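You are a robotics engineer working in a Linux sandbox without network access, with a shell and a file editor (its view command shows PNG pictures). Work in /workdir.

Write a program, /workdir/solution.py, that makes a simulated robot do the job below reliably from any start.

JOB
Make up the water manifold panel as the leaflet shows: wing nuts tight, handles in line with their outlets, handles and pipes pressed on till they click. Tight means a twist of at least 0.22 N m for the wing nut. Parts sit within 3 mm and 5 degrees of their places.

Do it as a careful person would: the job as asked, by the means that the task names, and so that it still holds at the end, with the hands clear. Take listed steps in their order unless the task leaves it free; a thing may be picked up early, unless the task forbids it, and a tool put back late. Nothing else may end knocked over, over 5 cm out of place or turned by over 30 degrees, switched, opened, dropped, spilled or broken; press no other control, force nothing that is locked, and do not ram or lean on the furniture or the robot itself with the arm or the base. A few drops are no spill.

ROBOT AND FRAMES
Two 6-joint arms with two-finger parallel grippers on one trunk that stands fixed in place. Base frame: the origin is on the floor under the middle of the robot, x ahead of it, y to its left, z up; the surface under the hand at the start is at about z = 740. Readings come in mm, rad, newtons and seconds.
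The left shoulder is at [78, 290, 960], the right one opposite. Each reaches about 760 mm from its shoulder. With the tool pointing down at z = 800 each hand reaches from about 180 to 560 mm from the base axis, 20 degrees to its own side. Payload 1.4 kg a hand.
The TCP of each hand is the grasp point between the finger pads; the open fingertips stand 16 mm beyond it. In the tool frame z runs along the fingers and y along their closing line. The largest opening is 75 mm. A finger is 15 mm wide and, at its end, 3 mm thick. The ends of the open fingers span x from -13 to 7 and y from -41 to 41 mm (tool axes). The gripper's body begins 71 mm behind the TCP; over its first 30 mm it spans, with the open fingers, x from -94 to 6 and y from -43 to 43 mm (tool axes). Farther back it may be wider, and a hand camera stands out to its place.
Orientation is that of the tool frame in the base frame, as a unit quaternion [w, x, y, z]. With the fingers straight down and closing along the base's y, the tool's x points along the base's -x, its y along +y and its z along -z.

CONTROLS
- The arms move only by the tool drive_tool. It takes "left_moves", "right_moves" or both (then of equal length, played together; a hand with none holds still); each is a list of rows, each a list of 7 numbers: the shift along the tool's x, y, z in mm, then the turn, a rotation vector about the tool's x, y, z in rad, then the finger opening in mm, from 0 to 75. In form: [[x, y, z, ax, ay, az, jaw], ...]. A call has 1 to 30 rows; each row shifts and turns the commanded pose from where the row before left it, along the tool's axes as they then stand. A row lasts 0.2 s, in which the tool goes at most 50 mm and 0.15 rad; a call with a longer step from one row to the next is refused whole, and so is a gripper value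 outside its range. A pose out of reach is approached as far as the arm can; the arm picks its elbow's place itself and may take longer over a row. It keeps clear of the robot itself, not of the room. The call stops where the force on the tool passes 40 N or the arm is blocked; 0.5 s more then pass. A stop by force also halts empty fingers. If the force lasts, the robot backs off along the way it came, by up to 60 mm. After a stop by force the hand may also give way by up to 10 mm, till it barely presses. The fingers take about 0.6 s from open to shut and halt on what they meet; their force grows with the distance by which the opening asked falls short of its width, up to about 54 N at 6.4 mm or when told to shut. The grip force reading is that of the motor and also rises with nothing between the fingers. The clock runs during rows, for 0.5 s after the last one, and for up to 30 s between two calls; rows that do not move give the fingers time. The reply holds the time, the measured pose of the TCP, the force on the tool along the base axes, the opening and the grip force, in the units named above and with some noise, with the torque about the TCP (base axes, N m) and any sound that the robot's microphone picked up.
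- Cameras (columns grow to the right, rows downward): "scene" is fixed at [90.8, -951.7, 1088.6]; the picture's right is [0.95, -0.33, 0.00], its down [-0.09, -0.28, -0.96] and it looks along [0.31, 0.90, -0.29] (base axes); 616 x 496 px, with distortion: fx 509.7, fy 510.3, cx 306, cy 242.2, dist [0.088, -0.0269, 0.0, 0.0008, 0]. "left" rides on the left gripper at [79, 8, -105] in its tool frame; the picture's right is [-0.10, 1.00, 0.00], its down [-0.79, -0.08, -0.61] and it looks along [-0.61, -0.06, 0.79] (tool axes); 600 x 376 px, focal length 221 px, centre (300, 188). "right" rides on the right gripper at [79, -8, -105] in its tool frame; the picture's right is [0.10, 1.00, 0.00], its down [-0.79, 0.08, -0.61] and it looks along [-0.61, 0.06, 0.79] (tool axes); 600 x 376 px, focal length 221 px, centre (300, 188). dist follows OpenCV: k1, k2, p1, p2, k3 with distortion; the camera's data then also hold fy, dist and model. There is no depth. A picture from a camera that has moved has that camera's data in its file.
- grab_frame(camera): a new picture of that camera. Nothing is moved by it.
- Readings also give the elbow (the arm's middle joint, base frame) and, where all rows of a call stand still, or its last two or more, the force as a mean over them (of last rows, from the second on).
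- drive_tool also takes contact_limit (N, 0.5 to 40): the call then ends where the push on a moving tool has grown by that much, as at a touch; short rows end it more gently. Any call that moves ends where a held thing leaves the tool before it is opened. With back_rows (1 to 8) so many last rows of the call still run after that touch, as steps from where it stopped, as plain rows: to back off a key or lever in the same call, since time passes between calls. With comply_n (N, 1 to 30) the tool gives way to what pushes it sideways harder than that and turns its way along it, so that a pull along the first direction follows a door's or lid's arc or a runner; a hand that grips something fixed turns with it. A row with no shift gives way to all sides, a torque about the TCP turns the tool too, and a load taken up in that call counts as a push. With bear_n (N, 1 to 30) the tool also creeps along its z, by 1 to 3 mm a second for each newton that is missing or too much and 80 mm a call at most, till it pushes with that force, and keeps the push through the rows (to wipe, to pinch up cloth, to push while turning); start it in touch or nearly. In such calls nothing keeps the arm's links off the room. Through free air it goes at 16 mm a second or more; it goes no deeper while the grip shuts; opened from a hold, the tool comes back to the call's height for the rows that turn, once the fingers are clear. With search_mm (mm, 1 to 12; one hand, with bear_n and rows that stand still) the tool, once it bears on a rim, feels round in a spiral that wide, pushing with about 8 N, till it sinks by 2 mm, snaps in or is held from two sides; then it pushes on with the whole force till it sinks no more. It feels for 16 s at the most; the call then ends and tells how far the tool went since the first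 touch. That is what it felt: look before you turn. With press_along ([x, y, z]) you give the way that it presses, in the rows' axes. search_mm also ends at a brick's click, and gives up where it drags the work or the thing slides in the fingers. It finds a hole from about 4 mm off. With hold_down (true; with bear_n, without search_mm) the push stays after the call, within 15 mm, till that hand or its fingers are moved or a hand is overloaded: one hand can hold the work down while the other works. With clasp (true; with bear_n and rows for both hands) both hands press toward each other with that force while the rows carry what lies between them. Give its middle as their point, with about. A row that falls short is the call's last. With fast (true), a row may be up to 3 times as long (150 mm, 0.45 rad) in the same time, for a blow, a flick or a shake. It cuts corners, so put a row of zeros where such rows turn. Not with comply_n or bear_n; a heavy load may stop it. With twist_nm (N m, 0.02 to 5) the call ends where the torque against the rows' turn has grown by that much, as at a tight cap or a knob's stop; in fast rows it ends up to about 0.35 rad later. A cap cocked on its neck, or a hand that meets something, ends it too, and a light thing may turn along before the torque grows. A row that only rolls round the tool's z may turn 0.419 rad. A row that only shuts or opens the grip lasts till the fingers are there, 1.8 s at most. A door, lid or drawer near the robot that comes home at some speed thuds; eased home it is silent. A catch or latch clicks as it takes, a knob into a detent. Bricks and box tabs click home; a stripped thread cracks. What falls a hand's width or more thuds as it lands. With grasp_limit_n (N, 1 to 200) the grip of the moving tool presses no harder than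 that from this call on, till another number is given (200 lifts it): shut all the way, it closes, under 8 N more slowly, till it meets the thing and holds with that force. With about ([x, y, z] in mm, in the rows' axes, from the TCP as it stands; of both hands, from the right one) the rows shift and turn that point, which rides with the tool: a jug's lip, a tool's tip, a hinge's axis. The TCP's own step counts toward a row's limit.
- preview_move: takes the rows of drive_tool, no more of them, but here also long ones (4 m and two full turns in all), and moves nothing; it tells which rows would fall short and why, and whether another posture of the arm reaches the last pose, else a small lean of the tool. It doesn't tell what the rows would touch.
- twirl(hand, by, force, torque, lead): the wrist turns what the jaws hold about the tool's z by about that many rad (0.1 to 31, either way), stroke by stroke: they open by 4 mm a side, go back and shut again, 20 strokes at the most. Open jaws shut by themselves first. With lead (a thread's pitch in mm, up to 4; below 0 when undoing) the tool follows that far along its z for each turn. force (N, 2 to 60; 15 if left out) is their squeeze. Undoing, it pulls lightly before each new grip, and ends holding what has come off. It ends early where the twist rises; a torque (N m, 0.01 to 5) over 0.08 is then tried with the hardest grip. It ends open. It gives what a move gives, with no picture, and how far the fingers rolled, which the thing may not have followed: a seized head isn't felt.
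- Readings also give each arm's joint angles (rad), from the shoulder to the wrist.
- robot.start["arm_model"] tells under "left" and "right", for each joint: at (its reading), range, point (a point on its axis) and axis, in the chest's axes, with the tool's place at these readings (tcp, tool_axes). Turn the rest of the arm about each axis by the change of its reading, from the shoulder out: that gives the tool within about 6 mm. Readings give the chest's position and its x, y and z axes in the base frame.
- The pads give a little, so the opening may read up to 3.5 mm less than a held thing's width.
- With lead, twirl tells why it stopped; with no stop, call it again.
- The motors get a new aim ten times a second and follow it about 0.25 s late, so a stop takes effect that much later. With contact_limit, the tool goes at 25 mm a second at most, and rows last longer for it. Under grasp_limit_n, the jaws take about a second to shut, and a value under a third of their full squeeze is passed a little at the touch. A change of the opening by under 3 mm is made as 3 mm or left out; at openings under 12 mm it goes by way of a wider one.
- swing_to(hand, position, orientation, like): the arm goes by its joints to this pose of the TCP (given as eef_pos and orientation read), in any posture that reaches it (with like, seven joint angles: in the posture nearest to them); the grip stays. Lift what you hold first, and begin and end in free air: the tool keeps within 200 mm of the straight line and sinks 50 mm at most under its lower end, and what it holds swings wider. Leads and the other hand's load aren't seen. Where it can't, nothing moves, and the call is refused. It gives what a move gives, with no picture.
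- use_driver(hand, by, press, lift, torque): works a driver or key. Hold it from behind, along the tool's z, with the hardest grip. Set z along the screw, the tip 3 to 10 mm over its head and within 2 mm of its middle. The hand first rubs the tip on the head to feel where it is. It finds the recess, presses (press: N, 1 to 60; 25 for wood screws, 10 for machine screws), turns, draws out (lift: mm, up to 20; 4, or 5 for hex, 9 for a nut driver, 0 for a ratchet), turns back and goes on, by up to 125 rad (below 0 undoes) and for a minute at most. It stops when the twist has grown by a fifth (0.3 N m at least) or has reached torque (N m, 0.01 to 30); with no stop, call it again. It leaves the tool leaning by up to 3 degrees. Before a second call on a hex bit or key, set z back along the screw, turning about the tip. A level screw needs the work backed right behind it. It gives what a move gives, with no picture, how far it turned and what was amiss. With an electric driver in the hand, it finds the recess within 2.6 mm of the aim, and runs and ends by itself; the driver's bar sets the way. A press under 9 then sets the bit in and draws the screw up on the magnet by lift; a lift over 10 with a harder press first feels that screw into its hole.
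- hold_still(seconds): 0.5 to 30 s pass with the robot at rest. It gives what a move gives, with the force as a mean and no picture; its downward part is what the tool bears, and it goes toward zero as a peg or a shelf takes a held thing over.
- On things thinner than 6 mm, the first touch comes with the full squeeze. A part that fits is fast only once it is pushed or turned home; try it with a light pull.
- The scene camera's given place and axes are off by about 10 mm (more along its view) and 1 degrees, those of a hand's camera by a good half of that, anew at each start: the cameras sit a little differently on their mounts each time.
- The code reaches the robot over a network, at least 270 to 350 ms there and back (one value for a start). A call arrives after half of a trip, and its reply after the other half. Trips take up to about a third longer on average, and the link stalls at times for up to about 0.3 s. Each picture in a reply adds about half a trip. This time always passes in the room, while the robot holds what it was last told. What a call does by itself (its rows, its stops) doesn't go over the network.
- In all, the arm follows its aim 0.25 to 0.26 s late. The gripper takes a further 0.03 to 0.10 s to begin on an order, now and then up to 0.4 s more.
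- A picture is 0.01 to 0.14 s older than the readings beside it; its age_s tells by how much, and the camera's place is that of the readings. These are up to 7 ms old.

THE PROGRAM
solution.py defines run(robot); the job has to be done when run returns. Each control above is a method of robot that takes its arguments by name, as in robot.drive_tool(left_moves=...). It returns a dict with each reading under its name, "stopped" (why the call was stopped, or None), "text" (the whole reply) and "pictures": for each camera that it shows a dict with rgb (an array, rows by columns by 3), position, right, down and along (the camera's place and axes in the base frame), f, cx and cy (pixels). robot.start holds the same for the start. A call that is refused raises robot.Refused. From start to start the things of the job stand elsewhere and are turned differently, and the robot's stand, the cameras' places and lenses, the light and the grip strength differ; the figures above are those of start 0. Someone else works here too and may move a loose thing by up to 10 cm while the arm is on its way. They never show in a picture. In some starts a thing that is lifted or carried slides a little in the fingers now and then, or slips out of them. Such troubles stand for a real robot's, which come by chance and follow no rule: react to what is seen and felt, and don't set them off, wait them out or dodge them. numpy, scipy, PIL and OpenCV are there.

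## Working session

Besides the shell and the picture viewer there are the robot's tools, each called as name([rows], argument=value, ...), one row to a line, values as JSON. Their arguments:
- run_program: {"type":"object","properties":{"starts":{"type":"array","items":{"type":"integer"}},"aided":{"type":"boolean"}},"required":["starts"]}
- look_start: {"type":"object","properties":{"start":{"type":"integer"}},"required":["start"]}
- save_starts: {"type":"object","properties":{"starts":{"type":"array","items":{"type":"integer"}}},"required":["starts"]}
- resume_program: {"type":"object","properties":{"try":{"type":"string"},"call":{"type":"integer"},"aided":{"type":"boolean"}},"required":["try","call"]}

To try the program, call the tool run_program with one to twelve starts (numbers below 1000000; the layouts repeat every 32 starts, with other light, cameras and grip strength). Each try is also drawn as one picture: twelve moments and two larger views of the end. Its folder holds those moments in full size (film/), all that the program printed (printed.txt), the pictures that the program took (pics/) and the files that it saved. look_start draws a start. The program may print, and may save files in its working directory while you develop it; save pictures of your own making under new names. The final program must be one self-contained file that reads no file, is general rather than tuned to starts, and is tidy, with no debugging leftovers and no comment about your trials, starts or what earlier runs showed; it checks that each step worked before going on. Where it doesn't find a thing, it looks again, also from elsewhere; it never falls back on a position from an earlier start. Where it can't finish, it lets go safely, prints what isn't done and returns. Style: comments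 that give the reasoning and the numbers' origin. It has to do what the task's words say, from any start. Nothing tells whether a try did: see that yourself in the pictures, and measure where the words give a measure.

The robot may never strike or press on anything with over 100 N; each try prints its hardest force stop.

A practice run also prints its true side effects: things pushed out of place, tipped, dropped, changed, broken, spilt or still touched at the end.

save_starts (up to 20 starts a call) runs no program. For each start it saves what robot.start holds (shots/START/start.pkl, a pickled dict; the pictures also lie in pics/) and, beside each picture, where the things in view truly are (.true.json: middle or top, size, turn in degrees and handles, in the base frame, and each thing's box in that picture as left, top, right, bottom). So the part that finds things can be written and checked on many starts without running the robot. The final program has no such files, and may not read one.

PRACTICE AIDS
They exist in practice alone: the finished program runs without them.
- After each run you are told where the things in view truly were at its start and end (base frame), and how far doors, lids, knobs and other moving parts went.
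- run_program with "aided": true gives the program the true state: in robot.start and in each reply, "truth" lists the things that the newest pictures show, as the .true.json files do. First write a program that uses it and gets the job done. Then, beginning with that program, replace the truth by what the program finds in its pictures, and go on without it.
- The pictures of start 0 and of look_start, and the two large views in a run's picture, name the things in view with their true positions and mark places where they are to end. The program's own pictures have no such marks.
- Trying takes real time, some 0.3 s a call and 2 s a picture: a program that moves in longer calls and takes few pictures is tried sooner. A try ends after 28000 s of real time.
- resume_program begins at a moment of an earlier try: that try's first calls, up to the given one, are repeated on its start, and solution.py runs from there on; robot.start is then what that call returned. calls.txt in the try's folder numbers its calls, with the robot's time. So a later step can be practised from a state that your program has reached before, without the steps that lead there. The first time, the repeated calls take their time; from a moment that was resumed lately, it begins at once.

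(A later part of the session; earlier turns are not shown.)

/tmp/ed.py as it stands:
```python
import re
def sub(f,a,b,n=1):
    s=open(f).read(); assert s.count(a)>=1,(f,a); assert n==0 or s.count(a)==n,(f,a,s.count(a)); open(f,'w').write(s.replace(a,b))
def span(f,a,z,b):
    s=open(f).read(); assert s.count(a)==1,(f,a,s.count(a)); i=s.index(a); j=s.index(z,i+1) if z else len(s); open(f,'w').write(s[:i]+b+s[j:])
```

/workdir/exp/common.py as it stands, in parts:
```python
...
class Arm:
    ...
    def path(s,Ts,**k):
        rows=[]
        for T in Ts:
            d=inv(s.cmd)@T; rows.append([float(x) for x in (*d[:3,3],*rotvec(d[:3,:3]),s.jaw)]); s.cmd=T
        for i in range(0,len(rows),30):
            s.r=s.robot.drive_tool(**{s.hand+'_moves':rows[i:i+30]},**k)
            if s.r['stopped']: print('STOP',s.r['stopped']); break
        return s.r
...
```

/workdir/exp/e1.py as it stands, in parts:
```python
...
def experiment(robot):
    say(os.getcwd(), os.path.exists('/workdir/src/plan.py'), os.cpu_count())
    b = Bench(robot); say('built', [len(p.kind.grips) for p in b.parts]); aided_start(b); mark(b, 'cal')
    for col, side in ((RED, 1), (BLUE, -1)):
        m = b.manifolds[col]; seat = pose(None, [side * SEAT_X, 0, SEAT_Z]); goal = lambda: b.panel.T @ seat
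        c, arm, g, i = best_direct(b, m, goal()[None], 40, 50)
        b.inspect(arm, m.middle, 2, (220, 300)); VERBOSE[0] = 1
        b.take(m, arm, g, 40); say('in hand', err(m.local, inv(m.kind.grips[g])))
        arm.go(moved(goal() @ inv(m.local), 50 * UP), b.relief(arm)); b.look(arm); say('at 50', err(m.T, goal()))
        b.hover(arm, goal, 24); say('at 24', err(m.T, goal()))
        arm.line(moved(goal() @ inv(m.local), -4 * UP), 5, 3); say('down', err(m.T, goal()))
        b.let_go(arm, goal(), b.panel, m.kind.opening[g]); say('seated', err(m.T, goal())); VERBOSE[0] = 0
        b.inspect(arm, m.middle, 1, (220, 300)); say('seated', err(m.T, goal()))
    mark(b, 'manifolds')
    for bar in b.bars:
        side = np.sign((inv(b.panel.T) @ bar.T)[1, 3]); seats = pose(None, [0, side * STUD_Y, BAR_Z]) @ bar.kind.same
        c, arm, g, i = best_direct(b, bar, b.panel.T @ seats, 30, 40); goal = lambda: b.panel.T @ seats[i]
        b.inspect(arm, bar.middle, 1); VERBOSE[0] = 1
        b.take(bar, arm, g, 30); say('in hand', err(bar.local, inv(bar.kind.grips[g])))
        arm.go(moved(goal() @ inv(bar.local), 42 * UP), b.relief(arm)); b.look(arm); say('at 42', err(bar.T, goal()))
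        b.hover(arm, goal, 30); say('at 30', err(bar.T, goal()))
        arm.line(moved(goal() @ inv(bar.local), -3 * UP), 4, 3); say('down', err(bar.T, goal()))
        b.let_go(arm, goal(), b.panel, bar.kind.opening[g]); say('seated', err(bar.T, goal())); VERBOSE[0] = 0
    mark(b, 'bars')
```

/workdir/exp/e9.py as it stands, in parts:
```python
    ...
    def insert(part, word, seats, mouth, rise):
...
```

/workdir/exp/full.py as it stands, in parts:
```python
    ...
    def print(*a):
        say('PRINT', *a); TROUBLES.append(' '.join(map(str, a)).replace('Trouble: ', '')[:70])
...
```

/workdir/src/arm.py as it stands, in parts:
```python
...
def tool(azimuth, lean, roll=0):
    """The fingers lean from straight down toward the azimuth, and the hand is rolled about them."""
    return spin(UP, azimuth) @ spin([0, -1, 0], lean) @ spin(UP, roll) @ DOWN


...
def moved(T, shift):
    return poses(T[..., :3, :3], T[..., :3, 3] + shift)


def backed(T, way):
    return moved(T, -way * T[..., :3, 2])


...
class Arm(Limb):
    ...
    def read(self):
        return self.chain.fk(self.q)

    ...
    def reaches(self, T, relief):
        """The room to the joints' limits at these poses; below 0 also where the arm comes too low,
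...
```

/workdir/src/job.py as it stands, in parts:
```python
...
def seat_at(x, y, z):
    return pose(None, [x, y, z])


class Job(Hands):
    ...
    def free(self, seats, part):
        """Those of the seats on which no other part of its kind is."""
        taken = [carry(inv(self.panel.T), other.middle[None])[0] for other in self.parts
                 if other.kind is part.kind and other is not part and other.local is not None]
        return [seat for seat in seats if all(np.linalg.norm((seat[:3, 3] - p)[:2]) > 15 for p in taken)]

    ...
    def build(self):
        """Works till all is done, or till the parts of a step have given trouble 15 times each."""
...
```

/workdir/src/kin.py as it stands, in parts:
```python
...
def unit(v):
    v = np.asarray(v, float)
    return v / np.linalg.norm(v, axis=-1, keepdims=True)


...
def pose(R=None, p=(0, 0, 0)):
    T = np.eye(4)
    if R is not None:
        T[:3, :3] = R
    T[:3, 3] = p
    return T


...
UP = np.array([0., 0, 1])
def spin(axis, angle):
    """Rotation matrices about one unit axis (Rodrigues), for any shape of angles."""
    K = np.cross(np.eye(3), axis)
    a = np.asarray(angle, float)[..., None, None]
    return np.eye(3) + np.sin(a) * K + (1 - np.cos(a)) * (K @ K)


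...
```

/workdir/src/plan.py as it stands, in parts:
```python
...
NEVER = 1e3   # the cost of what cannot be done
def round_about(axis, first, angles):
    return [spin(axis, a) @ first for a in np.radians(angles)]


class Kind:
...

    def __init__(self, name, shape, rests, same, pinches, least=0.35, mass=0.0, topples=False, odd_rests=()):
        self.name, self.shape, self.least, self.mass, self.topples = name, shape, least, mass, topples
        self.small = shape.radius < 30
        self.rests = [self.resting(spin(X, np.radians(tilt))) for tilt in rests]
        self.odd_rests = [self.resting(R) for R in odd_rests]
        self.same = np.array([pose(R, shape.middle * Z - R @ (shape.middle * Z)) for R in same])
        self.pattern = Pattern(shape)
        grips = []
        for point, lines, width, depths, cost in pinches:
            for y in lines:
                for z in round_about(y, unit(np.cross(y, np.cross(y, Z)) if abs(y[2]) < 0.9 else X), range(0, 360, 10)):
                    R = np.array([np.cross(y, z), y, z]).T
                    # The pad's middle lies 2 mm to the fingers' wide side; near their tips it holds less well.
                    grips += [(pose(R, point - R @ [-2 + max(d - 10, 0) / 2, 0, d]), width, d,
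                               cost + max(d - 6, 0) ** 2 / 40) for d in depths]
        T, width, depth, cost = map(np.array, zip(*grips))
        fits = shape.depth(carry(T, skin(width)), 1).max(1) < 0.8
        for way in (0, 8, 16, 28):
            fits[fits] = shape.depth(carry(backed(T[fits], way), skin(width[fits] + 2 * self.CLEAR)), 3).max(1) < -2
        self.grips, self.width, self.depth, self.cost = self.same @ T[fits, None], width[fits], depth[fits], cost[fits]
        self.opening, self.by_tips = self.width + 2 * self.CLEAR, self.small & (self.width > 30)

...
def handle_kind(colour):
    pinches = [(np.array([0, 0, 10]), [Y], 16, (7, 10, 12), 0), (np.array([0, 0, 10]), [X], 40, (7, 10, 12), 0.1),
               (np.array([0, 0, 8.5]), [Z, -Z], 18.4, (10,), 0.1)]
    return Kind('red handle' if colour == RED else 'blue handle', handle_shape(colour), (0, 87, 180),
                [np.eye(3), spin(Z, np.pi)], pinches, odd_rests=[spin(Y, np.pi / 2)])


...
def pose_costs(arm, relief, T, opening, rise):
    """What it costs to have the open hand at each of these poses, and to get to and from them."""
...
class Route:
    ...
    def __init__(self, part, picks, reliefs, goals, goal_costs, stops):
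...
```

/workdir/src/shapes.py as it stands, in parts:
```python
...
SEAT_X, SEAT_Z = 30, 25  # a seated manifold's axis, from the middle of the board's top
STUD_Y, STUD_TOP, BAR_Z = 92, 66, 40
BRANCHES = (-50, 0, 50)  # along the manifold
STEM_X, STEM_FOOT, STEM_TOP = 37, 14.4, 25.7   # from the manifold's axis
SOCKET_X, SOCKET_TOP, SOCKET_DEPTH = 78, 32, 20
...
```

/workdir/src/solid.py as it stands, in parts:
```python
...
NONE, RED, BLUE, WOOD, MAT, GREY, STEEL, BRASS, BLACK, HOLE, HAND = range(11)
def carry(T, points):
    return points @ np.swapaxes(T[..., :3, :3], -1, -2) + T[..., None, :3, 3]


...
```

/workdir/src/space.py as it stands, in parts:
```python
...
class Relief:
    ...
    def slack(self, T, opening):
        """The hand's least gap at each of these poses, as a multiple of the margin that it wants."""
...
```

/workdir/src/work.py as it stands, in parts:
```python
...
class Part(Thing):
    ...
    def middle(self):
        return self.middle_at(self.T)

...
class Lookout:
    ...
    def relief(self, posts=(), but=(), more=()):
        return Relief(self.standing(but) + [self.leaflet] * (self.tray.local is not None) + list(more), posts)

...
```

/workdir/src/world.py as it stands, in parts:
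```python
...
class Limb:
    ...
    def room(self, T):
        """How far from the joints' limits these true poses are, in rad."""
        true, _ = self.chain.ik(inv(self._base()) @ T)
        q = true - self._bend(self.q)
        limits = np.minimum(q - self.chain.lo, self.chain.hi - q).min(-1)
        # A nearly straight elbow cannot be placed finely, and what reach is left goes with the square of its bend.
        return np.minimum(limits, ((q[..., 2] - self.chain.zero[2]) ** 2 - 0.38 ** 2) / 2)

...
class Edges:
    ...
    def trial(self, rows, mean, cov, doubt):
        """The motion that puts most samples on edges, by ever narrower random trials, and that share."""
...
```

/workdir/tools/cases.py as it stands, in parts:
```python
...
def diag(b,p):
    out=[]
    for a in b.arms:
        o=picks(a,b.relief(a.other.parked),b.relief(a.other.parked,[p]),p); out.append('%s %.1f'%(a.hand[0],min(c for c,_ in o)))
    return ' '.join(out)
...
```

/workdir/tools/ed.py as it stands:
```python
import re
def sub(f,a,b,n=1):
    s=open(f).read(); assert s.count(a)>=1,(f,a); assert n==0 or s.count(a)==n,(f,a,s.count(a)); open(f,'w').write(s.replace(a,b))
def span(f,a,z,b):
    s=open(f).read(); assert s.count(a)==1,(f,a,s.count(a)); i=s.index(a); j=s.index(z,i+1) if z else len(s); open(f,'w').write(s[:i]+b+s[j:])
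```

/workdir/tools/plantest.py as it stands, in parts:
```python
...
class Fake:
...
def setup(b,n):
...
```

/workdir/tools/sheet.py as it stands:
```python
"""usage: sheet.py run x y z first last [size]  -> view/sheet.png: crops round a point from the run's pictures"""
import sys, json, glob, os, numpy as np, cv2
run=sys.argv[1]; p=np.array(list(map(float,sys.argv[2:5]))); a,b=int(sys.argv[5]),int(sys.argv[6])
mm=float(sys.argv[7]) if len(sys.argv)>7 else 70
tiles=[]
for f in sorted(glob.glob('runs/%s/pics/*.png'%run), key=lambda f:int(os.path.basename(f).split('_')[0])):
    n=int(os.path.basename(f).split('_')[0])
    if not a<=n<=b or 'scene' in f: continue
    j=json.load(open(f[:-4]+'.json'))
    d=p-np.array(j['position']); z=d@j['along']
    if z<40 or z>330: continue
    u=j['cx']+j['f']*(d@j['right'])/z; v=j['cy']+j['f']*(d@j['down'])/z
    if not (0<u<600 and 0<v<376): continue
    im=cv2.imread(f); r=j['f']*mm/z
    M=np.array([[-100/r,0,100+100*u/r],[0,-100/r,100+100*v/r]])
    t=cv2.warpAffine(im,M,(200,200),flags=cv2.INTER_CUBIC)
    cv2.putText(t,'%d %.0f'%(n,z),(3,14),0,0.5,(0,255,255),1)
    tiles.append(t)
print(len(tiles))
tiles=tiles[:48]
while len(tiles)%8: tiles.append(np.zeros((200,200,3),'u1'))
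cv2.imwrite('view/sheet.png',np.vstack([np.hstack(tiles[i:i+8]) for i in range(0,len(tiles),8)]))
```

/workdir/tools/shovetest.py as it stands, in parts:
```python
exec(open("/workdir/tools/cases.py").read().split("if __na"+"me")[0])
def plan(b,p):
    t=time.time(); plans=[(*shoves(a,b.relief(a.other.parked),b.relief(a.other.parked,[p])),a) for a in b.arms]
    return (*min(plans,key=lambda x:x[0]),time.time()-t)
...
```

```bash
cd /workdir; cat tools/lg.py | head -40; cat tools/cases.py; cat src/arm.py | sed -n 1,150p; cat src/kin.py
```

```text
import sys,os,glob,json; os.chdir('/workdir'); sys.path.insert(0,'tools')
for f in 'head kin solid shapes world find space arm plan work hands job'.split():
    if os.path.exists(f'src/{f}.py'): exec(compile(open(f'src/{f}.py').read(),f'src/{f}.py','exec'))
exec(open('exp/debug.py').read())
from crops import grid
def say(*a): print(*a)
class Run:
    def __init__(s,name):
        s.dir=(glob.glob(f'runs/{name}')+glob.glob(f'runs/{name}*'))[0]; s.L=pickle.load(open(s.dir+'/log.pkl','rb')); s.start=s.L['start']; s._b=None
        s.pics=[c[0] for c in s.L['calls'] if c[1]=='grab_frame']; s.files=sorted((f for f in glob.glob(s.dir+'/pics/*.png') if not os.path.basename(f).startswith('000')),key=lambda f:int(os.path.basename(f).split('_')[0]))[-len(s.pics):]
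    @property
    def b(s):
        if s._b is None: s._b=globals().get('Job',Lookout)(s)
        return s._b
    def picture(s,call):
        f=s.files[s.pics.index(call)]; p=json.load(open(f[:-4]+'.json')); p['rgb']=cv2.imread(f)[...,::-1]; return p
    def view(s,i):
        e=s.L['views'][i]; import copy; restore(s.b,copy.deepcopy(e)); a=s.b.arms[e['hand']=='right']; v=View(a,s.picture(e["call"])); v.anchor(s.b.panel if s.b.tray.local is None else s.b.tray); return v
    def show(s,i,z=3,crop=(170,40,430,230),dots=True):
        v=s.view(i); im=overlay(s.b.world,v,z,crop=crop,dots=dots); cv2.putText(im,str(i),(3,18),0,.6,(255,255,0),2); return im
def overlay(w,v,s=3,things=None,crop=None,dots=True):
    things=things or [t for t in w.things() if t.name!='palm']
    e=Edges(v,things,3); im=cv2.resize(v.rgb[...,::-1],None,fx=s,fy=s,interpolation=cv2.INTER_CUBIC)
    im=(255*(im/255)**.75).astype('u1')
    if len(e.uv) and dots:
        o,sc=e.pick(np.zeros(len(e.uv)),np.ones(len(e.uv)))
        for u,a,b in zip(e.uv,o,sc): cv2.circle(im,tuple(((u+.5)*s).astype(int)),0 if s<3 else 1,(255,0,255) if abs(a)>1 else (0,255,0) if b>.3 else (0,255,255),-1)
    if crop: im=im[int(crop[1]*s):int(crop[3]*s),int(crop[0]*s):int(crop[2]*s)]
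    return im[::-1,::-1].copy()
if __name__=='__main__':
    r=Run(sys.argv[1]); I=eval(sys.argv[2]); k=eval('dict(%s)'%(sys.argv[3] if len(sys.argv)>3 else '')); n=k.pop('n',2)
    cv2.imwrite('view/a.png',grid([r.show(i,**k) for i in I],n))
exec(open("/workdir/tools/cover.py").read().split("if __na"+"me")[0])
def draw(b,p,label):
    r=b.relief(); r2=b.relief(but=[p]); c=(p.middle[:2]-r.CORNER).astype(int); s=np.s_[max(c[0]-110,0):c[0]+110,c[1]-110:c[1]+110]
    h=r.height[s]; im=cv2.applyColorMap(((h-740)*2.4).clip(0,255).astype('u1'),cv2.COLORMAP_TURBO); im[r2.height[s]<h]=255
    im=cv2.resize(im[::-1,::-1],(330,330),interpolation=cv2.INTER_NEAREST); cv2.putText(im,label,(3,14),0,.45,(255,255,255),1); return im
def load(b,c):
    n,stage,k,T=c[:4]; p=case(b,n,stage,k); p.put(T,0); return p
def diag(b,p):
    out=[]
    for a in b.arms:
        o=picks(a,b.relief(a.other.parked),b.relief(a.other.parked,[p]),p); out.append('%s %.1f'%(a.hand[0],min(c for c,_ in o)))
    return ' '.join(out)
if __name__=='__main__':
    b=Dry(Fake(0)); R=pickle.load(open('view/cover1.pkl','rb')); ims=[]
    for i,c in enumerate(R):
        if not c[4] and c[1]!=1: p=load(b,c); d=diag(b,p); ims.append(draw(b,p,'%d %s %s'%(i,short(p),p.middle[:2].round())));  cv2.putText(ims[-1],d,(3,322),0,.45,(255,255,255),1)
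    for n,k,pt in((5,'bar',[484,-560]),(15,'red handle',[550,-515])):
        setup(b,n); build(b,1 if k=='bar' else 3); p=min([p for p in b.parts if k in p.name],key=lambda p:np.linalg.norm(p.middle[:2]-pt)); d=diag(b,p); ims.append(draw(b,p,'S%d %s'%(n,p.middle[:2].round()))); cv2.putText(ims[-1],d,(3,322),0,.45,(255,255,255),1)
    cv2.imwrite('view/a.png',grid(ims,5))


# ---------------------------------------------------------------- moving

class Trouble(Exception):
    """A step did not work; the message says how."""


class Slipped(Trouble):
    """What the hand held is gone."""


def tool(azimuth, lean, roll=0):
    """The fingers lean from straight down toward the azimuth, and the hand is rolled about them."""
    return spin(UP, azimuth) @ spin([0, -1, 0], lean) @ spin(UP, roll) @ DOWN


def poses(R, p):
    T = np.zeros(np.broadcast_shapes(R.shape[:-2], np.shape(p)[:-1]) + (4, 4))
    T[..., :3, :3], T[..., :3, 3], T[..., 3, 3] = R, p, 1
    return T


def moved(T, shift):
    return poses(T[..., :3, :3], T[..., :3, 3] + shift)


def backed(T, way):
    return moved(T, -way * T[..., :3, 2])


def apart(A, B):
    """The distance and the angle between two poses."""
    return np.linalg.norm(A[:3, 3] - B[:3, 3]), np.linalg.norm(rotvec(A[:3, :3].T @ B[:3, :3]))


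def blend(A, B, shares):
    v = rotvec(A[:3, :3].T @ B[:3, :3])
    return [pose(A[:3, :3] @ rot(v * t), A[:3, 3] + (B[:3, 3] - A[:3, 3]) * t) for t in shares]


def between(A, B, step, turn):
    """Poses from A to B; the last steps shrink, since a joint that stops from speed overshoots by chance."""
    distance, angle = apart(A, B)
    rows, steps = max(distance / step, angle / turn), [min(1.5 / step, 1)]
    while sum(steps) < rows:
        steps.append(min(steps[-1] * 1.7, 1))
    return blend(A, B, np.cumsum(steps[::-1]) / sum(steps))


class Arm(Limb):
    """Poses given to it are true ones; its aim is the pose last commanded, in the readings' terms."""
    # By how much the aim may lead each joint before it turns, in rad, by the readings. The elbow's
    # sign is opposite so that, in a tremor, it takes back most of what the shoulder moves the hand.
    FRICTION = np.array([3.5, 9, -10, 12, 12, 14]) / 1000
    SOFT = np.array([3, 2.8, 2.2, 55, 47, 45]) / 1000   # rad by which each joint lags for a N m, likewise
    TREMOR = np.array([3, -2.8, 2.5, -2.1, 1.7, -1.4, 1.1, -0.9, 0])
    CLEAR = 10   # mm that a travelling hand keeps beyond its margins, as it trails and cuts corners

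    def __init__(self, world, robot, hand):
        super().__init__(world, robot.start, hand)
        self.robot, self.side = robot, 1 if hand == 'left' else -1
        self.aim, self.jaw = read_pose(robot.start, hand), 75.0
        self.other, self.reply, self.sounds = None, robot.start, ''
        self.hold(None)
        self.rest = np.array([-1.05, -0.2, 1.9, 1.35, np.pi / 2, 0])   # hand down, out at its own side

    @property
    def read(self):
        return self.chain.fk(self.q)

    @property
    def lead(self):
        return self.chain.ik(self.aim)[0] - self.q

    @property
    def column(self):
        return self.chain.point[0], self.T[:3, 3]

    @property
    def parked(self):
        return self.chain.point[0], self.chain.fk(self.rest)[:3, 3]

    @property
    def force(self):
        return np.linalg.norm(self.reply.get(self.hand + '_mean force', self.reply[self.hand + '_force']))

    @property
    def clicked(self):
        """Whether a push fit was heard to snap home, and not to pop off again."""
        return self.sounds.rfind('snap') > self.sounds.rfind('pop')

    def hold(self, part):
        self.held, self.trim = part, 0
        self.bear(0)

    def bear(self, push):
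        """From now on the tool is to push straight down with so many N: that counts as a load below zero."""
        self.load, self._T = (self.held.kind.mass if self.held else 0) - push / 9.81, None

    def sag(self, q):
        """By how much the aim must lead each joint to bear the load."""
        p, axes, T = self._joints(q)
        point = carry(T @ self.held.local, self.held.shape.middle[None]) if self.held else T[:3, 3]
        return self.trim + self.SOFT * (np.cross(point - p, 9.81e-3 * self.load * UP) * axes).sum(1)

    def _note(self, reply):
        self.sounds += str(reply.get('heard', ''))
        for arm in self, self.other:
            arm.reply = reply
            arm.set(arm.chain.ik(read_pose(reply, arm.hand))[0], reply[arm.hand + '_opening'])
        return reply['stopped']

    def _call(self, rows, **how):
        moves = {self.hand + '_moves': [[*map(float, row), self.jaw] for row in rows]}
        return self._note(self.robot.drive_tool(**moves, **how))

    def take_aim(self):
        """Names the aim outright, where the tool stands: rows only add to it, and a stop leaves it unknown."""
        aim = self.chain.fk(self.q + self.sag(self.q))
        with suppress(self.robot.Refused):
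            orientation = np.roll(Rot.from_matrix(aim[:3, :3]).as_quat(), 1).tolist()
            self._note(self.robot.swing_to(hand=self.hand, position=aim[:3, 3].tolist(), orientation=orientation,
                                           like=self.reply[self.hand + '_joint angles']))
            self.aim = aim

    def drive(self, aims, rest=0, **how):
        """Runs through these aims and rests; returns why it was stopped, if it was."""
        rows, reached = [], [self.aim]
        for a, b in zip([self.aim, *aims], aims):   # a row may go 50 mm and 0.15 rad
            for aim in blend(a, b, np.linspace(0, 1, int(max(np.divide(apart(a, b), (49, 0.149)))) + 2)[1:]):
                step = inv(reached[-1]) @ aim   # the robot takes a row to 0.1 mm; the next one makes up the rest
                rows.append(np.r_[step[:3, 3].round(1), rotvec(step[:3, :3]).round(4)])
                reached.append(reached[-1] @ nudge(np.roll(rows[-1], 3)))
        rows += [np.zeros(6)] * rest
        for first in range(0, len(rows), 30):
            stopped = self._call(rows[first:first + 30], **how)
            self.aim = reached[:first + 31][-1]
            if stopped:   # the arm falls back to where it was stopped, and about there lies its new aim
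                self._call(np.zeros((2, 6)))
                self.aim = self.read
            if self.held is not None and self.jaw == 0 and self.opening < 0.6 * self.held.width - 2:
                raise Slipped('the %s slipped out of the fingers' % self.held.name)
            if stopped:
                return stopped

    def grip(self, opening):
        self.jaw = float(np.clip(opening, 0, 75))
        self.drive([], 2)



# ---------------------------------------------------------------- frames and kinematics

def unit(v):
    v = np.asarray(v, float)
    return v / np.linalg.norm(v, axis=-1, keepdims=True)


def rot(v):
    return Rot.from_rotvec(np.asarray(v, float)).as_matrix()


def rotvec(R):
    return Rot.from_matrix(R).as_rotvec()


def pose(R=None, p=(0, 0, 0)):
    T = np.eye(4)
    if R is not None:
        T[:3, :3] = R
    T[:3, 3] = p
    return T


def read_pose(r, hand):
    w, x, y, z = r[hand + '_orientation']
    return pose(Rot.from_quat([x, y, z, w]).as_matrix(), r[hand + '_eef_pos'])


DOWN = np.diag([-1., 1, -1])
UP = np.array([0., 0, 1])


def spin(axis, angle):
    """Rotation matrices about one unit axis (Rodrigues), for any shape of angles."""
    K = np.cross(np.eye(3), axis)
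    a = np.asarray(angle, float)[..., None, None]
    return np.eye(3) + np.sin(a) * K + (1 - np.cos(a)) * (K @ K)


class Chain:
    """One arm's nominal kinematics, from robot.start['arm_model']."""
    REAL = [0, 1, 3, 4, 5, 6]   # the model's third joint has no range

    def __init__(self, start, hand):
        m = start['arm_model'][hand]
        chest = np.array(start['chest position'], float)
        self.at = np.array(m['at'])[self.REAL]
        self.lo, self.hi = np.array(m['range'])[self.REAL].T
        self.point = np.array(m['point'])[self.REAL] + chest
        self.axis = unit(np.array(m['axis'])[self.REAL])
        self.home = pose(Rot.from_matrix(np.array(m['tool_axes']).T).as_matrix(), m['tcp'] + chest)
        P, A = self.point, self.axis
        wrist = P[5] + A[5] * ((P[4] - P[5]) @ A[5])
        self.wrist = (inv(self.home) @ np.append(wrist, 1))[:3]
        self.links = np.linalg.norm([P[2] - P[1], P[3] - P[2], wrist - P[3]], axis=1)
        self.shoulder = np.linalg.norm((P[1] - P[0])[:2]), P[1, 2]
        radial = np.cross(A[1], UP)
        self.sense = np.sign([A[0, 2], 1, 1, 1, A[4] @ radial, A[5] @ self.home[:3, 2]])
        self.zero = self.at - self.sense * self._angles(self.home)[0]

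    def frames(self, q):
        """The motion of each link from the model's posture, for joint angles (..., 6)."""
        q = np.asarray(q, float)
        T, out = np.eye(4), []
        for j in range(6):
            S = np.zeros(q.shape[:-1] + (4, 4))
            S[..., :3, :3] = R = spin(self.axis[j], q[..., j] - self.at[j])
            S[..., :3, 3] = self.point[j] - R @ self.point[j]
            S[..., 3, 3] = 1
            T = T @ S
            out.append(T)
        return out

    def fk(self, q):
        return self.frames(q)[-1] @ self.home

    def _angles(self, T):
        R, p = T[..., :3, :3], T[..., :3, 3]
        w = p + R @ self.wrist - self.point[0] * [1, 1, 0]
        az = np.arctan2(w[..., 1], w[..., 0])
        out = np.stack([np.cos(az), np.sin(az), 0 * az], -1)
        side = np.cross(UP, out)
        sx, sy, sz = np.moveaxis(np.einsum('...i,...ij->...j', side, R), -1, 0)
        pitch = np.pi - np.arctan2((R[..., 2] * out).sum(-1), -R[..., 2, 2])
        a, b, c = self.links
        r = np.hypot(w[..., 0], w[..., 1]) - self.shoulder[0] - c * np.sin(pitch)
        h = w[..., 2] - self.shoulder[1] - c * np.cos(pitch)
        span = np.hypot(r, h)
        bend = np.arccos(np.clip((span ** 2 - a * a - b * b) / (2 * a * b), -1, 1))
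        lift = np.arctan2(r, h) - np.arctan2(b * np.sin(bend), a + b * np.cos(bend))
        q = [az, lift, bend, pitch - lift - bend, np.arcsin(np.clip(sz, -1, 1)), np.arctan2(sx, sy)]
        return np.stack(q, -1), a + b - span

    def ik(self, T):
        """Joint angles for tool poses (..., 4, 4), and the room left to the nearest limit in rad.

        The stretched elbow counts as a limit, at 100 mm of spare reach to the radian."""
        q, spare = self._angles(T)
        q = self.zero + self.sense * q
        return q, np.minimum(np.minimum(q - self.lo, self.hi - q).min(-1), spare / 100)
```

```bash
cd /workdir; cat > tools/t1000.py <<'EOF'
exec(open("/workdir/tools/cases.py").read().split("if __na"+"me")[0])
b=Dry(Fake(1000))
def prep(nutyaw,fitted=(0,1),blue=False,shift=(0,0),panel=(553,-92)):
    setup(b,1000); T=b.panel.T.copy(); T0=T.copy()
    if panel is not None: T[:2,3]=np.add(panel,shift)
    b.panel.put(T,0); build(b,3)
    put=lambda p,s:(p.put(b.panel.T@s,0,b.panel),setattr(p,'seat',s))
    for n in b.nuts: put(n,n.seat@pose(spin(Z,np.radians(nutyaw))))
    hs=sorted(b.handles[RED],key=lambda p:np.linalg.norm(p.middle[:2]-[358,-360])); p=hs[0]
    ys=sorted(BRANCHES,key=lambda y:(b.panel.T@[0,y,0,1])[1])
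    for h,k in zip(hs[1:],fitted): put(h,seat_at(SEAT_X+STEM_X,ys[k],SEAT_Z+STEM_FOOT))
    if blue:
        for h,y in zip(b.handles[BLUE],BRANCHES): put(h,seat_at(-SEAT_X-STEM_X,y,SEAT_Z+STEM_FOOT))
    return p,T0
def goal(p):
    seats=b.free([seat_at(SEAT_X+STEM_X,y,SEAT_Z+STEM_FOOT) for y in BRANCHES],p); out=[]
    for a in b.arms:
        T=(b.panel.T@np.array(seats))[:,None,None]@p.kind.grips
        c=pose_costs(a,b.relief(a.other.parked,[p]),T,p.kind.opening[:,None],STEM_TOP-STEM_FOOT+24)
        out.append('%s %s n%d'%(a.hand[0],c.min((1,2)).round(1),(c<NEVER).sum()))
    return ' '.join(out)
if __name__=='__main__':
    p,T0=prep(0); print('start panel',T0[:2,3],np.degrees(np.arctan2(T0[1,0],T0[0,0])),[a.chain.point[0] for a in b.arms])
    print('pick',diag(b,p))
    for yaw in (0,45,90,135):
        for blue in (False,True):
            p,_=prep(yaw,blue=blue); print(yaw,blue,goal(p))
    for dx in (-10,-5,5,10):
        p,_=prep(0,shift=(dx,0)); print('dx',dx,goal(p))
    p,_=prep(0,fitted=()); print('none',goal(p))
    p,_=prep(0); print(trial(b,p,3),OUT)
EOF
time python tools/t1000.py
```

```text
start panel [547. -95.] 1.0 [array([ 60.1, 299.9, 919.2]), array([  60.1, -300.1,  919.2])]
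pick l 2000.0 r 0.3
0 False l [1005.2] n0 r [2.3] n3
0 True l [1008.3] n0 r [2.3] n3
45 False l [1005.2] n0 r [2.3] n3
45 True l [1008.3] n0 r [2.3] n3
90 False l [1005.2] n0 r [2.3] n3
90 True l [1008.3] n0 r [2.3] n3
135 False l [1005.2] n0 r [2.3] n3
135 True l [1008.3] n0 r [2.3] n3
dx -10 l [1002.5] n0 r [2.] n3
dx -5 l [1005.2] n0 r [2.2] n3
dx 5 l [1005.2] n0 r [2.7] n3
dx 10 l [1005.2] n0 r [1002.5] n0
none l [2000.  1010.4 1005.2] n0 r [1.7 1.8 2.3] n12
True ['H20r1>3~', 'H14r27>42~', 'H7r40>40']
real	0m17.973s
user	0m17.882s
sys	0m1.072s
```

```bash
cd /workdir; sed -n 150,291p src/arm.py; cat > tools/t1000b.py <<'EOF'
exec(open("/workdir/tools/t1000.py").read().split("if __na"+"me")[0])
for dx in (5,10,20):
    p,_=prep(0,shift=(dx,0)); a=b.arms[1]
    seat=b.panel.T@b.free([seat_at(SEAT_X+STEM_X,y,SEAT_Z+STEM_FOOT) for y in BRANCHES],p)[0]
    r=b.relief(a.other.parked,[p]); rise=STEM_TOP-STEM_FOOT+24
    print('dx',dx,seat[:3,3].round(),'rise',rise)
    for lean in range(30,76,5):
      for flip in (0,np.pi):
        R=seat[:3,:3]@tool(0,np.radians(lean),flip); d=10
        T=pose(R,carry(seat,np.array([[0,0,10]]))[0]-R@[-2,0,d])
        print(lean,int(np.degrees(flip)),'room',[round(float(a.reaches(t[None],r)[0]),2) for t in (T,backed(T,35),moved(T,rise*UP))],'jr',round(float(a.room(T[None])[0]),2),'slack',[round(float(r.slack(backed(T,w)[None],26)[0]),2) for w in (0,14,35)])
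EOF
python tools/t1000b.py
```

```text
    def line(self, T, step=10, rest=1, **how):
        """Goes straight to a pose, keeping the lead that the aim has over the soft joints."""
        return self.drive(between(self.aim, self.chain.fk(self.reading(T) + self.lead), step, 0.1), rest, **how)

    def follow(self, way, **how):
        """Moves along a curve from where it stands; the aim leads each joint by its friction, to keep to it."""
        q = np.array([self.q] + [self.reading(T) for T in way])
        leads = 0.8 * abs(self.FRICTION) * np.tanh(np.gradient(q, axis=0) / 0.004)
        leads[0] *= 0.5
        return self.drive(self.chain.fk(q + leads), 1, **how)

    def relax(self):
        """Takes the aim back to where the tool is, so that it no longer pushes."""
        T = self.T
        self.bear(0)
        q = self.reading(T)
        if abs((self.q + self.lead - q) / self.FRICTION).max() > 1:
            self.drive(between(self.aim, self.chain.fk(q), 12, 0.1), 1)

    def settle(self, T, shake=3):
        """Goes to a pose exactly: a dying tremor of the aim leaves each joint in the middle of its friction."""
        q = self.reading(T)
        goal = self.chain.fk(q + self.sag(q))
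        way = between(self.aim, goal, 6, 0.09) + [goal] * 4
        tremor = np.r_[np.zeros(max(len(way) - len(self.TREMOR), 0)), self.TREMOR.clip(-shake, shake)]
        q = self.chain.ik(np.array(way + [goal] * (len(tremor) - len(way))))[0]
        stopped = self.drive(self.chain.fk(q + np.outer(tremor, self.FRICTION)))
        if stopped:
            raise Trouble('the %s arm was %s' % (self.hand, stopped))

    def line_up(self, T, shake=2.5):
        """Settles in free air till the joints happen to stop right, and learns how a heavy load drags on them."""
        for _ in range(4):
            self.settle(T, shake)
            self.trim += 0.6 * (self.reading(T) - self.q) * (self.load > 0)
            if np.less(apart(self.T, T), (1.3, 0.017)).all():
                break

    def headroom(self, T, relief):
        """How far the forearm and the wrist's motor, 58 mm across, stay beyond 12 mm over all that is there."""
        F = [self._base() @ F for F in self.chain.frames(self.chain.ik(inv(self._base()) @ T)[0])[2:4]]
        (elbow, joint, motor), (pitch, swing) = self.chain.point[2:5], self.chain.axis[3:5]
        outward = swing * np.sign(swing @ (motor - joint))
        forearm = carry(F[0], joint + np.outer([-0.1, 0, 0.1, 0.2, 0.35], elbow - joint))
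        corners = np.array([(a, b, c) for a in (0, 32) for b in (-15, 15) for c in (-15, 15)])
        motor = carry(F[1], motor + corners @ [outward, pitch, np.cross(pitch, swing)])
        return np.minimum((forearm[..., 2] - relief.top(forearm, -2)).min(1) - 50,
                          (motor[..., 2] - relief.top(motor, -1)).min(1) - 27)

    def reaches(self, T, relief):
        """The room to the joints' limits at these poses; below 0 also where the arm comes too low,
        or where the fingers' roots, which the robot reckons as wide open, come near its stand."""
        room = self.room(T)
        roots = carry(inv(self._base()) @ T, np.array([(x, y, -62) for x in (-92, 6) for y in (-68, 68)]))
        room[(roots[..., ::2] < np.add(relief.STAND, 5)).all(2).any(1)] = -1
        near = np.nonzero(room > 0)[0]
        room[near[self.headroom(T[near], relief) < 0]] = -1
        return room

    def clearance(self, T, relief):
        """How far the arm and what it holds stay beyond their margins at each of these poses."""
        clear = (relief.gap(carry(T.astype('f4'), skin(max(self.opening, self.jaw))), 1) - SKIN_MARGIN).min(1)
        if self.held is not None:
            clear = np.minimum(clear, relief.gap(carry(T @ self.held.local, self.held.shape.points), 1).min(1) - 2)
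        return np.minimum(clear, self.headroom(T, relief) + 5)

    def way_out(self, q, relief, rise):
        """Joint angles along the way by which the hand gets from q into free air.

        It goes straight back, or up with a load, and then up by as much of the rise as it can."""
        T, legs = self.true(q), []
        for along, length, worth in (-T[:3, 2] if self.held is None else UP, 80, -0.02), (UP, rise + 1, 1):
            way = np.arange(0, length, 3)
            T = moved(T, np.outer(way, along))
            clear, room = self.clearance(T, relief), self.room(T)
            able = np.cumprod((clear > min(clear[0], 3) - 1.5) & (room > min(room[0], 0.03) - 0.01))
            last = np.where(able, clear.clip(None, self.CLEAR) + worth * way, -np.inf).argmax()
            legs.append(T[len(legs):last + 1])
            T = T[last]
        return self.chain.ik(inv(self._base()) @ np.vstack(legs))[0] - self._bend(q)

    def ways_to(self, q, relief):
        """Ways to q in three legs, the shortest first: out, across by the joints with the shoulder raised, and in.

        Near the stand, raising the shoulder swings the hand more outward than up; then the hand has to rise first."""
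        t = np.linspace(0, 1, 121)[:, None]
        for rise in 0, 45, 110:
            out, into = self.way_out(self.q, relief, rise), self.way_out(q, relief, rise)[::-1]
            for lift, early in [(0, 0)] + [(lift, early) for lift in (0.06, 0.15, 0.3, 0.5) for early in (0, 0.15)]:
                along = np.clip((t - early) / (1 - 2 * early), 0, 1)
                across = out[-1] + (into[0] - out[-1]) * along
                across[:, 1] -= lift * np.sin(np.pi * np.minimum(np.minimum(t, 1 - t) * 2, 0.5))[:, 0]
                T = self._base() @ self.chain.fk(across + self._bend(self.q) * (1 - along) + self._bend(q) * along)
                yield lift + rise / 100, (out, across, into), T

    def way_to(self, q, relief):
        """The joint angles along a free way to q and the share of full speed at each, or None."""
        ways = []
        for detour, legs, T in self.ways_to(q, relief):
            clear = self.clearance(T, relief)
            ends, gone = clear[[0, -1]], np.linalg.norm(T[:, None, :3, 3] - T[[0, -1], :3, 3], axis=2)
            if (clear > (np.minimum(ends, 3) - 1.5 + gone / 20).min(1).clip(None, 4)).all():
                spare = (clear - (ends - 1.5 + gone / 3).min(1).clip(None, self.CLEAR)).min()
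                ways.append((spare - detour, legs, clear))
                if spare >= 0:
                    break
        if ways:
            _, (out, across, into), clear = max(ways, key=lambda way: way[0])
            pace = np.r_[[0.25] * len(out), np.interp(clear, [3, self.CLEAR + 2], [0.3, 1]), [0.25] * len(into)]
            return np.vstack([out, across, into]), pace

    def go(self, T, relief, rest=3):
        """Takes the hand through free air to a pose."""
        self.take_aim()
        q = self.reading(T)
        plan = self.way_to(q, relief)
        if plan is None:
            raise Trouble('no free way for the %s arm' % self.hand)
        way, pace = plan
        A = self.chain.fk(way)
        turns = np.arccos(np.clip((np.einsum('nij,nij->n', A[1:, :3, :3], A[:-1, :3, :3]) - 1) / 2, -1, 1))
        steps = np.r_[0, np.maximum(np.linalg.norm(np.diff(A[:, :3, 3], axis=0), axis=1) / 36, turns / 0.13)] + 1e-6
        gone = np.cumsum(steps)   # in rows at full speed; the pace takes about three rows to change
        rows = np.cumsum(steps / (pace + 0.45 * abs(gone - gone[:, None])).min(1))
        way += self.lead + np.outer(gone / gone[-1], self.sag(q) - self.lead)
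        at = np.linspace(0, rows[-1], int(rows[-1]) + 2)[1:]
        stopped = self.drive(self.chain.fk(np.array([np.interp(at, rows, joint) for joint in way.T]).T), rest)
        # Friction alone reads up to about 15 N; more than that, with the aim well ahead, is a touch.
        if self.force > 17 and abs((self.lead - self.sag(q)) / self.FRICTION).max() > 2.5:
            self.relax()
            stopped = 'it touched something'
        if stopped or apart(self.T, T)[0] > 25:
            raise Trouble('the %s arm fell short: %s' % (self.hand, stopped))

    def picture(self):
        """A picture at rest. It goes with fresh readings, as its own given place strays from them by up to 3 mm."""
        self.drive([], 1)
        reply = self.robot.grab_frame(camera=self.hand)
        self.sounds += str(reply.get('heard', ''))
        self.age()
        return View(self, reply['pictures'][self.hand])
dx 5 [624. -41. 811.] rise 35.3
30 0 room [-0.07, -0.07, -0.07] jr -0.07 slack [2.35, 2.45, 2.45]
30 180 room [-0.63, -0.61, -0.63] jr -0.63 slack [0.37, 1.97, 2.45]
35 0 room [-0.02, 0.06, -0.07] jr -0.02 slack [1.98, 2.45, 2.45]
35 180 room [-0.64, -0.62, -0.64] jr -0.64 slack [-0.17, 1.16, 2.45]
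40 0 room [0.12, 0.23, 0.07] jr 0.12 slack [1.98, 2.45, 2.45]
40 180 room [-0.65, -0.63, -0.65] jr -0.65 slack [-2.45, 0.76, 2.45]
45 0 room [0.27, 0.4, 0.22] jr 0.27 slack [0.59, 1.58, 2.45]
45 180 room [-0.67, -0.65, -0.67] jr -0.67 slack [-4.76, -0.63, 2.03]
50 0 room [0.41, 0.57, 0.37] jr 0.41 slack [-2.34, -0.54, 1.46]
50 180 room [-0.7, -0.68, -0.7] jr -0.7 slack [-7.08, -3.27, 0.56]
55 0 room [0.55, 0.72, 0.51] jr 0.55 slack [-5.26, -3.66, -1.66]
55 180 room [-0.73, -0.71, -0.73] jr -0.73 slack [-9.4, -5.89, -1.06]
60 0 room [0.67, 0.87, 0.64] jr 0.67 slack [-8.15, -6.76, -4.77]
60 180 room [-0.77, -0.74, -0.77] jr -0.77 slack [-11.69, -9.36, -4.11]
65 0 room [0.78, 1.0, 0.76] jr 0.78 slack [-7.39, -9.82, -7.86]
65 180 room [-0.81, -0.79, -0.81] jr -0.81 slack [-13.95, -11.89, -7.13]
70 0 room [0.87, 0.92, 0.86] jr 0.87 slack [-9.9, -9.9, -9.9]
70 180 room [-0.86, -0.84, -0.86] jr -0.86 slack [-15.73, -13.44, -11.46]
75 0 room [0.79, 0.73, 0.88] jr 0.79 slack [-9.9, -9.9, -10.55]
75 180 room [-0.91, -0.89, -0.91] jr -0.91 slack [-16.62, -14.69, -13.62]
dx 10 [629. -41. 811.] rise 35.3
30 0 room [-0.07, -0.07, -0.07] jr -0.07 slack [2.35, 2.45, 2.45]
30 180 room [-0.63, -0.62, -0.63] jr -0.63 slack [0.37, 1.97, 2.45]
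35 0 room [-0.06, 0.03, -0.07] jr -0.06 slack [1.98, 2.45, 2.45]
35 180 room [-0.64, -0.62, -0.64] jr -0.64 slack [-0.17, 1.16, 2.45]
40 0 room [0.09, 0.2, 0.04] jr 0.09 slack [1.98, 2.45, 2.45]
40 180 room [-0.66, -0.64, -0.66] jr -0.66 slack [-2.45, 0.76, 2.45]
45 0 room [0.24, 0.37, 0.19] jr 0.24 slack [0.59, 1.58, 2.45]
45 180 room [-0.68, -0.66, -0.68] jr -0.68 slack [-4.76, -0.63, 2.03]
50 0 room [0.38, 0.53, 0.33] jr 0.38 slack [-2.34, -0.54, 1.46]
50 180 room [-0.7, -0.68, -0.7] jr -0.7 slack [-7.08, -3.27, 0.56]
55 0 room [0.51, 0.69, 0.47] jr 0.51 slack [-5.26, -3.66, -1.66]
55 180 room [-0.74, -0.71, -0.74] jr -0.74 slack [-9.4, -5.89, -1.06]
60 0 room [0.63, 0.83, 0.6] jr 0.63 slack [-8.15, -6.76, -4.77]
60 180 room [-0.77, -0.75, -0.77] jr -0.77 slack [-11.69, -9.36, -4.11]
65 0 room [0.74, 0.96, 0.72] jr 0.74 slack [-7.39, -9.82, -7.86]
65 180 room [-0.81, -0.79, -0.81] jr -0.81 slack [-13.95, -11.89, -7.13]
70 0 room [0.83, 0.93, 0.83] jr 0.83 slack [-9.9, -9.9, -9.9]
70 180 room [-0.86, -0.84, -0.86] jr -0.86 slack [-15.73, -13.44, -11.46]
75 0 room [0.8, 0.74, 0.89] jr 0.8 slack [-9.9, -9.9, -10.55]
75 180 room [-0.91, -0.89, -0.91] jr -0.91 slack [-16.62, -14.69, -13.62]
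dx 20 [639. -41. 811.] rise 35.3
30 0 room [-0.07, -0.07, -0.07] jr -0.07 slack [2.35, 2.45, 2.45]
30 180 room [-0.64, -0.63, -0.64] jr -0.64 slack [0.37, 1.97, 2.45]
35 0 room [-0.07, -0.04, -0.07] jr -0.07 slack [1.98, 2.45, 2.45]
35 180 room [-0.65, -0.63, -0.65] jr -0.65 slack [-0.17, 1.16, 2.45]
40 0 room [0.02, 0.14, -0.03] jr 0.02 slack [1.98, 2.45, 2.45]
40 180 room [-0.67, -0.65, -0.67] jr -0.67 slack [-2.45, 0.76, 2.45]
45 0 room [0.17, 0.3, 0.12] jr 0.17 slack [0.59, 1.58, 2.45]
45 180 room [-0.69, -0.67, -0.69] jr -0.69 slack [-4.76, -0.63, 2.03]
50 0 room [0.31, 0.47, 0.27] jr 0.31 slack [-2.34, -0.54, 1.46]
50 180 room [-0.71, -0.69, -0.71] jr -0.71 slack [-7.08, -3.27, 0.56]
55 0 room [0.44, 0.62, 0.41] jr 0.44 slack [-5.26, -3.66, -1.66]
55 180 room [-0.74, -0.72, -0.74] jr -0.74 slack [-9.4, -5.89, -1.06]
60 0 room [0.56, 0.77, 0.54] jr 0.56 slack [-8.15, -6.76, -4.77]
60 180 room [-0.78, -0.76, -0.78] jr -0.78 slack [-11.69, -9.36, -4.11]
65 0 room [0.67, 0.89, 0.66] jr 0.67 slack [-7.39, -9.82, -7.86]
65 180 room [-0.82, -0.8, -0.82] jr -0.82 slack [-13.95, -11.89, -7.13]
70 0 room [0.76, 0.95, 0.76] jr 0.76 slack [-9.9, -9.9, -9.9]
70 180 room [-0.87, -0.85, -0.87] jr -0.87 slack [-15.73, -13.44, -11.46]
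75 0 room [0.83, 0.77, 0.84] jr 0.83 slack [-9.9, -9.9, -10.55]
75 180 room [-0.91, -0.9, -0.91] jr -0.91 slack [-16.62, -14.69, -13.62]
```

```bash
cd /workdir; cp -r src bak/ctx22_before_src; python - <<'EOF'
import sys; sys.path.insert(0,'/workdir/tools')
from ed import sub
sub('src/plan.py',"""    def __init__(self, name, shape, rests, same, pinches, least=0.35, mass=0.0, topples=False, odd_rests=()):
""","""    def __init__(self, name, shape, rests, same, pinches, least=0.35, mass=0.0, topples=False, odd_rests=(), leans=()):
""")
sub('src/plan.py',"""        grips = []
        for point, lines, width, depths, cost in pinches:
            for y in lines:
                for z in round_about(y, unit(np.cross(y, np.cross(y, Z)) if abs(y[2]) < 0.9 else X), range(0, 360, 10)):
""","""        grips, angles = [], np.r_[0:360:10, leans, np.negative(leans)]
        for point, lines, width, depths, cost in pinches:
            for y in lines:
                for z in round_about(y, unit(np.cross(y, np.cross(y, Z)) if abs(y[2]) < 0.9 else X), angles):
""")
sub('src/plan.py',"""                [np.eye(3), spin(Z, np.pi)], pinches, odd_rests=[spin(Y, np.pi / 2)])
""","""                [np.eye(3), spin(Z, np.pi)], pinches, odd_rests=[spin(Y, np.pi / 2)], leans=LEANS)
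""")
EOF
cat > tools/margin.py <<'EOF'
import sys
LEANS=eval(sys.argv[1])
exec(open("/workdir/tools/cases.py").read().split("if __na"+"me")[0])
b=Dry(Fake(0))
put=lambda p,s:(p.put(b.panel.T@s,0,b.panel),setattr(p,'seat',s))
def cost(p,seat,rise):
    best=2e3
    for a in b.arms:
        T=(b.panel.T@seat)[None,None]@p.kind.grips
        c=pose_costs(a,b.relief(a.other.parked,[p]),T,p.kind.opening[:,None],rise); ok=c<NEVER
        c[ok]+=35*(0.18-a.room(T[ok])).clip(0); best=min(best,c.min())
    return best
for n in (8,13,15,23,24,28):
    row=[]
    for dx in (0,10,20,30,40):
        setup(b,n); b.panel.put(moved(b.panel.T,dx*X),0); build(b,4); s=1 if b.panel.T[0,0]>0 else -1; col=RED if s>0 else BLUE
        h=[cost(p,p.seat,35.3) for p in b.handles[col]]
        txt='%d:H%.0f'%(dx,max(h))
        if len(sys.argv)>2:
            for p,y in zip(b.pipes[col],BRANCHES): put(p,seat_at(s*(SEAT_X+SOCKET_X),y,SEAT_Z+SOCKET_TOP-SOCKET_DEPTH))
            txt+=' P%.0f'%max(cost(p,p.seat,44) for p in b.pipes[col])
            for p in b.pipes[col]+b.handles[RED]+b.handles[BLUE]+b.nuts: p.local=None
            txt+=' B%.0f'%max(cost(p,p.seat,STUD_TOP-BAR_Z+24) for p in b.bars)
        row.append(txt)
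    setup(b,n); print(n,b.panel.T[:2,3].round(),' | '.join(row),flush=True)
EOF
(python tools/margin.py '()' all > view/m0.txt &  python tools/margin.py '(35,43,46,55)' > view/m1.txt; wait); cat view/m0.txt view/m1.txt
```

```text
8 [547. -95.] 0:H2 | 10:H3 | 20:H4 | 30:H7 | 40:H1001
13 [ 538. -225.] 0:H1 | 10:H1 | 20:H2 | 30:H2 | 40:H2
15 [ 543. -153.] 0:H2 | 10:H2 | 20:H2 | 30:H2 | 40:H3
23 [548. -95.] 0:H2 | 10:H3 | 20:H5 | 30:H1001 | 40:H1001
24 [ 540. -190.] 0:H1 | 10:H2 | 20:H2 | 30:H2 | 40:H2
28 [540. -90.] 0:H2 | 10:H3 | 20:H3 | 30:H6 | 40:H1001
Traceback (most recent call last):
  File "/workdir/tools/margin.py", line 3, in <module>
    exec(open("/workdir/tools/cases.py").read().split("if __na"+"me")[0])
    ~~~~^^^^^^^^^^^^^^^^^^^^^^^^^^^^^^^^^^^^^^^^^^^^^^^^^^^^^^^^^^^^^^^^^
  File "<string>", line 1, in <module>
  File "<string>", line 2, in <module>
ValueError: invalid literal for int() with base 10: 'all'
```

```bash
cd /workdir; python tools/sheet.py 039_start1000 553 -184 818 380 1400 75; cp view/sheet.png view/sheet_a.png; python tools/sheet.py 039_start1000 551 -2 818 380 1400 75;  cp view/sheet.png view/sheet_b.png
```

```text
150
151
```

```bash
cd /workdir; (python tools/margin.py '()' 0 > view/m0.txt &  python tools/margin.py '(35,43,46,55)' 0 > view/m1.txt; wait); cat view/m0.txt view/m1.txt
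```

```text
8 [547. -95.] 0:H2 P3 B1 | 10:H4 P3 B1 | 20:H1003 P4 B1 | 30:H1003 P4 B1 | 40:H1003 P4 B2
13 [ 538. -225.] 0:H1 P2 B1 | 10:H1 P3 B1 | 20:H2 P3 B1 | 30:H2 P3 B1 | 40:H2 P3 B1
15 [ 543. -153.] 0:H2 P3 B1 | 10:H2 P3 B1 | 20:H2 P3 B1 | 30:H2 P3 B1 | 40:H4 P3 B1
23 [548. -95.] 0:H2 P3 B1 | 10:H5 P3 B1 | 20:H1003 P4 B1 | 30:H1003 P4 B2 | 40:H1003 P4 B2
24 [ 540. -190.] 0:H1 P3 B1 | 10:H2 P3 B1 | 20:H2 P3 B1 | 30:H2 P3 B1 | 40:H2 P3 B1
28 [540. -90.] 0:H2 P3 B1 | 10:H3 P3 B1 | 20:H1003 P3 B1 | 30:H1003 P4 B1 | 40:H1003 P4 B2
8 [547. -95.] 0:H2 P3 B1 | 10:H3 P3 B1 | 20:H4 P4 B1 | 30:H7 P4 B1 | 40:H1001 P4 B2
13 [ 538. -225.] 0:H1 P2 B1 | 10:H1 P3 B1 | 20:H2 P3 B1 | 30:H2 P3 B1 | 40:H2 P3 B1
15 [ 543. -153.] 0:H2 P3 B1 | 10:H2 P3 B1 | 20:H2 P3 B1 | 30:H2 P3 B1 | 40:H3 P3 B1
23 [548. -95.] 0:H2 P3 B1 | 10:H3 P3 B1 | 20:H5 P4 B1 | 30:H1001 P4 B2 | 40:H1001 P4 B2
24 [ 540. -190.] 0:H1 P3 B1 | 10:H2 P3 B1 | 20:H2 P3 B1 | 30:H2 P3 B1 | 40:H2 P3 B1
28 [540. -90.] 0:H2 P3 B1 | 10:H3 P3 B1 | 20:H3 P3 B1 | 30:H6 P4 B1 | 40:H1001 P4 B2
```

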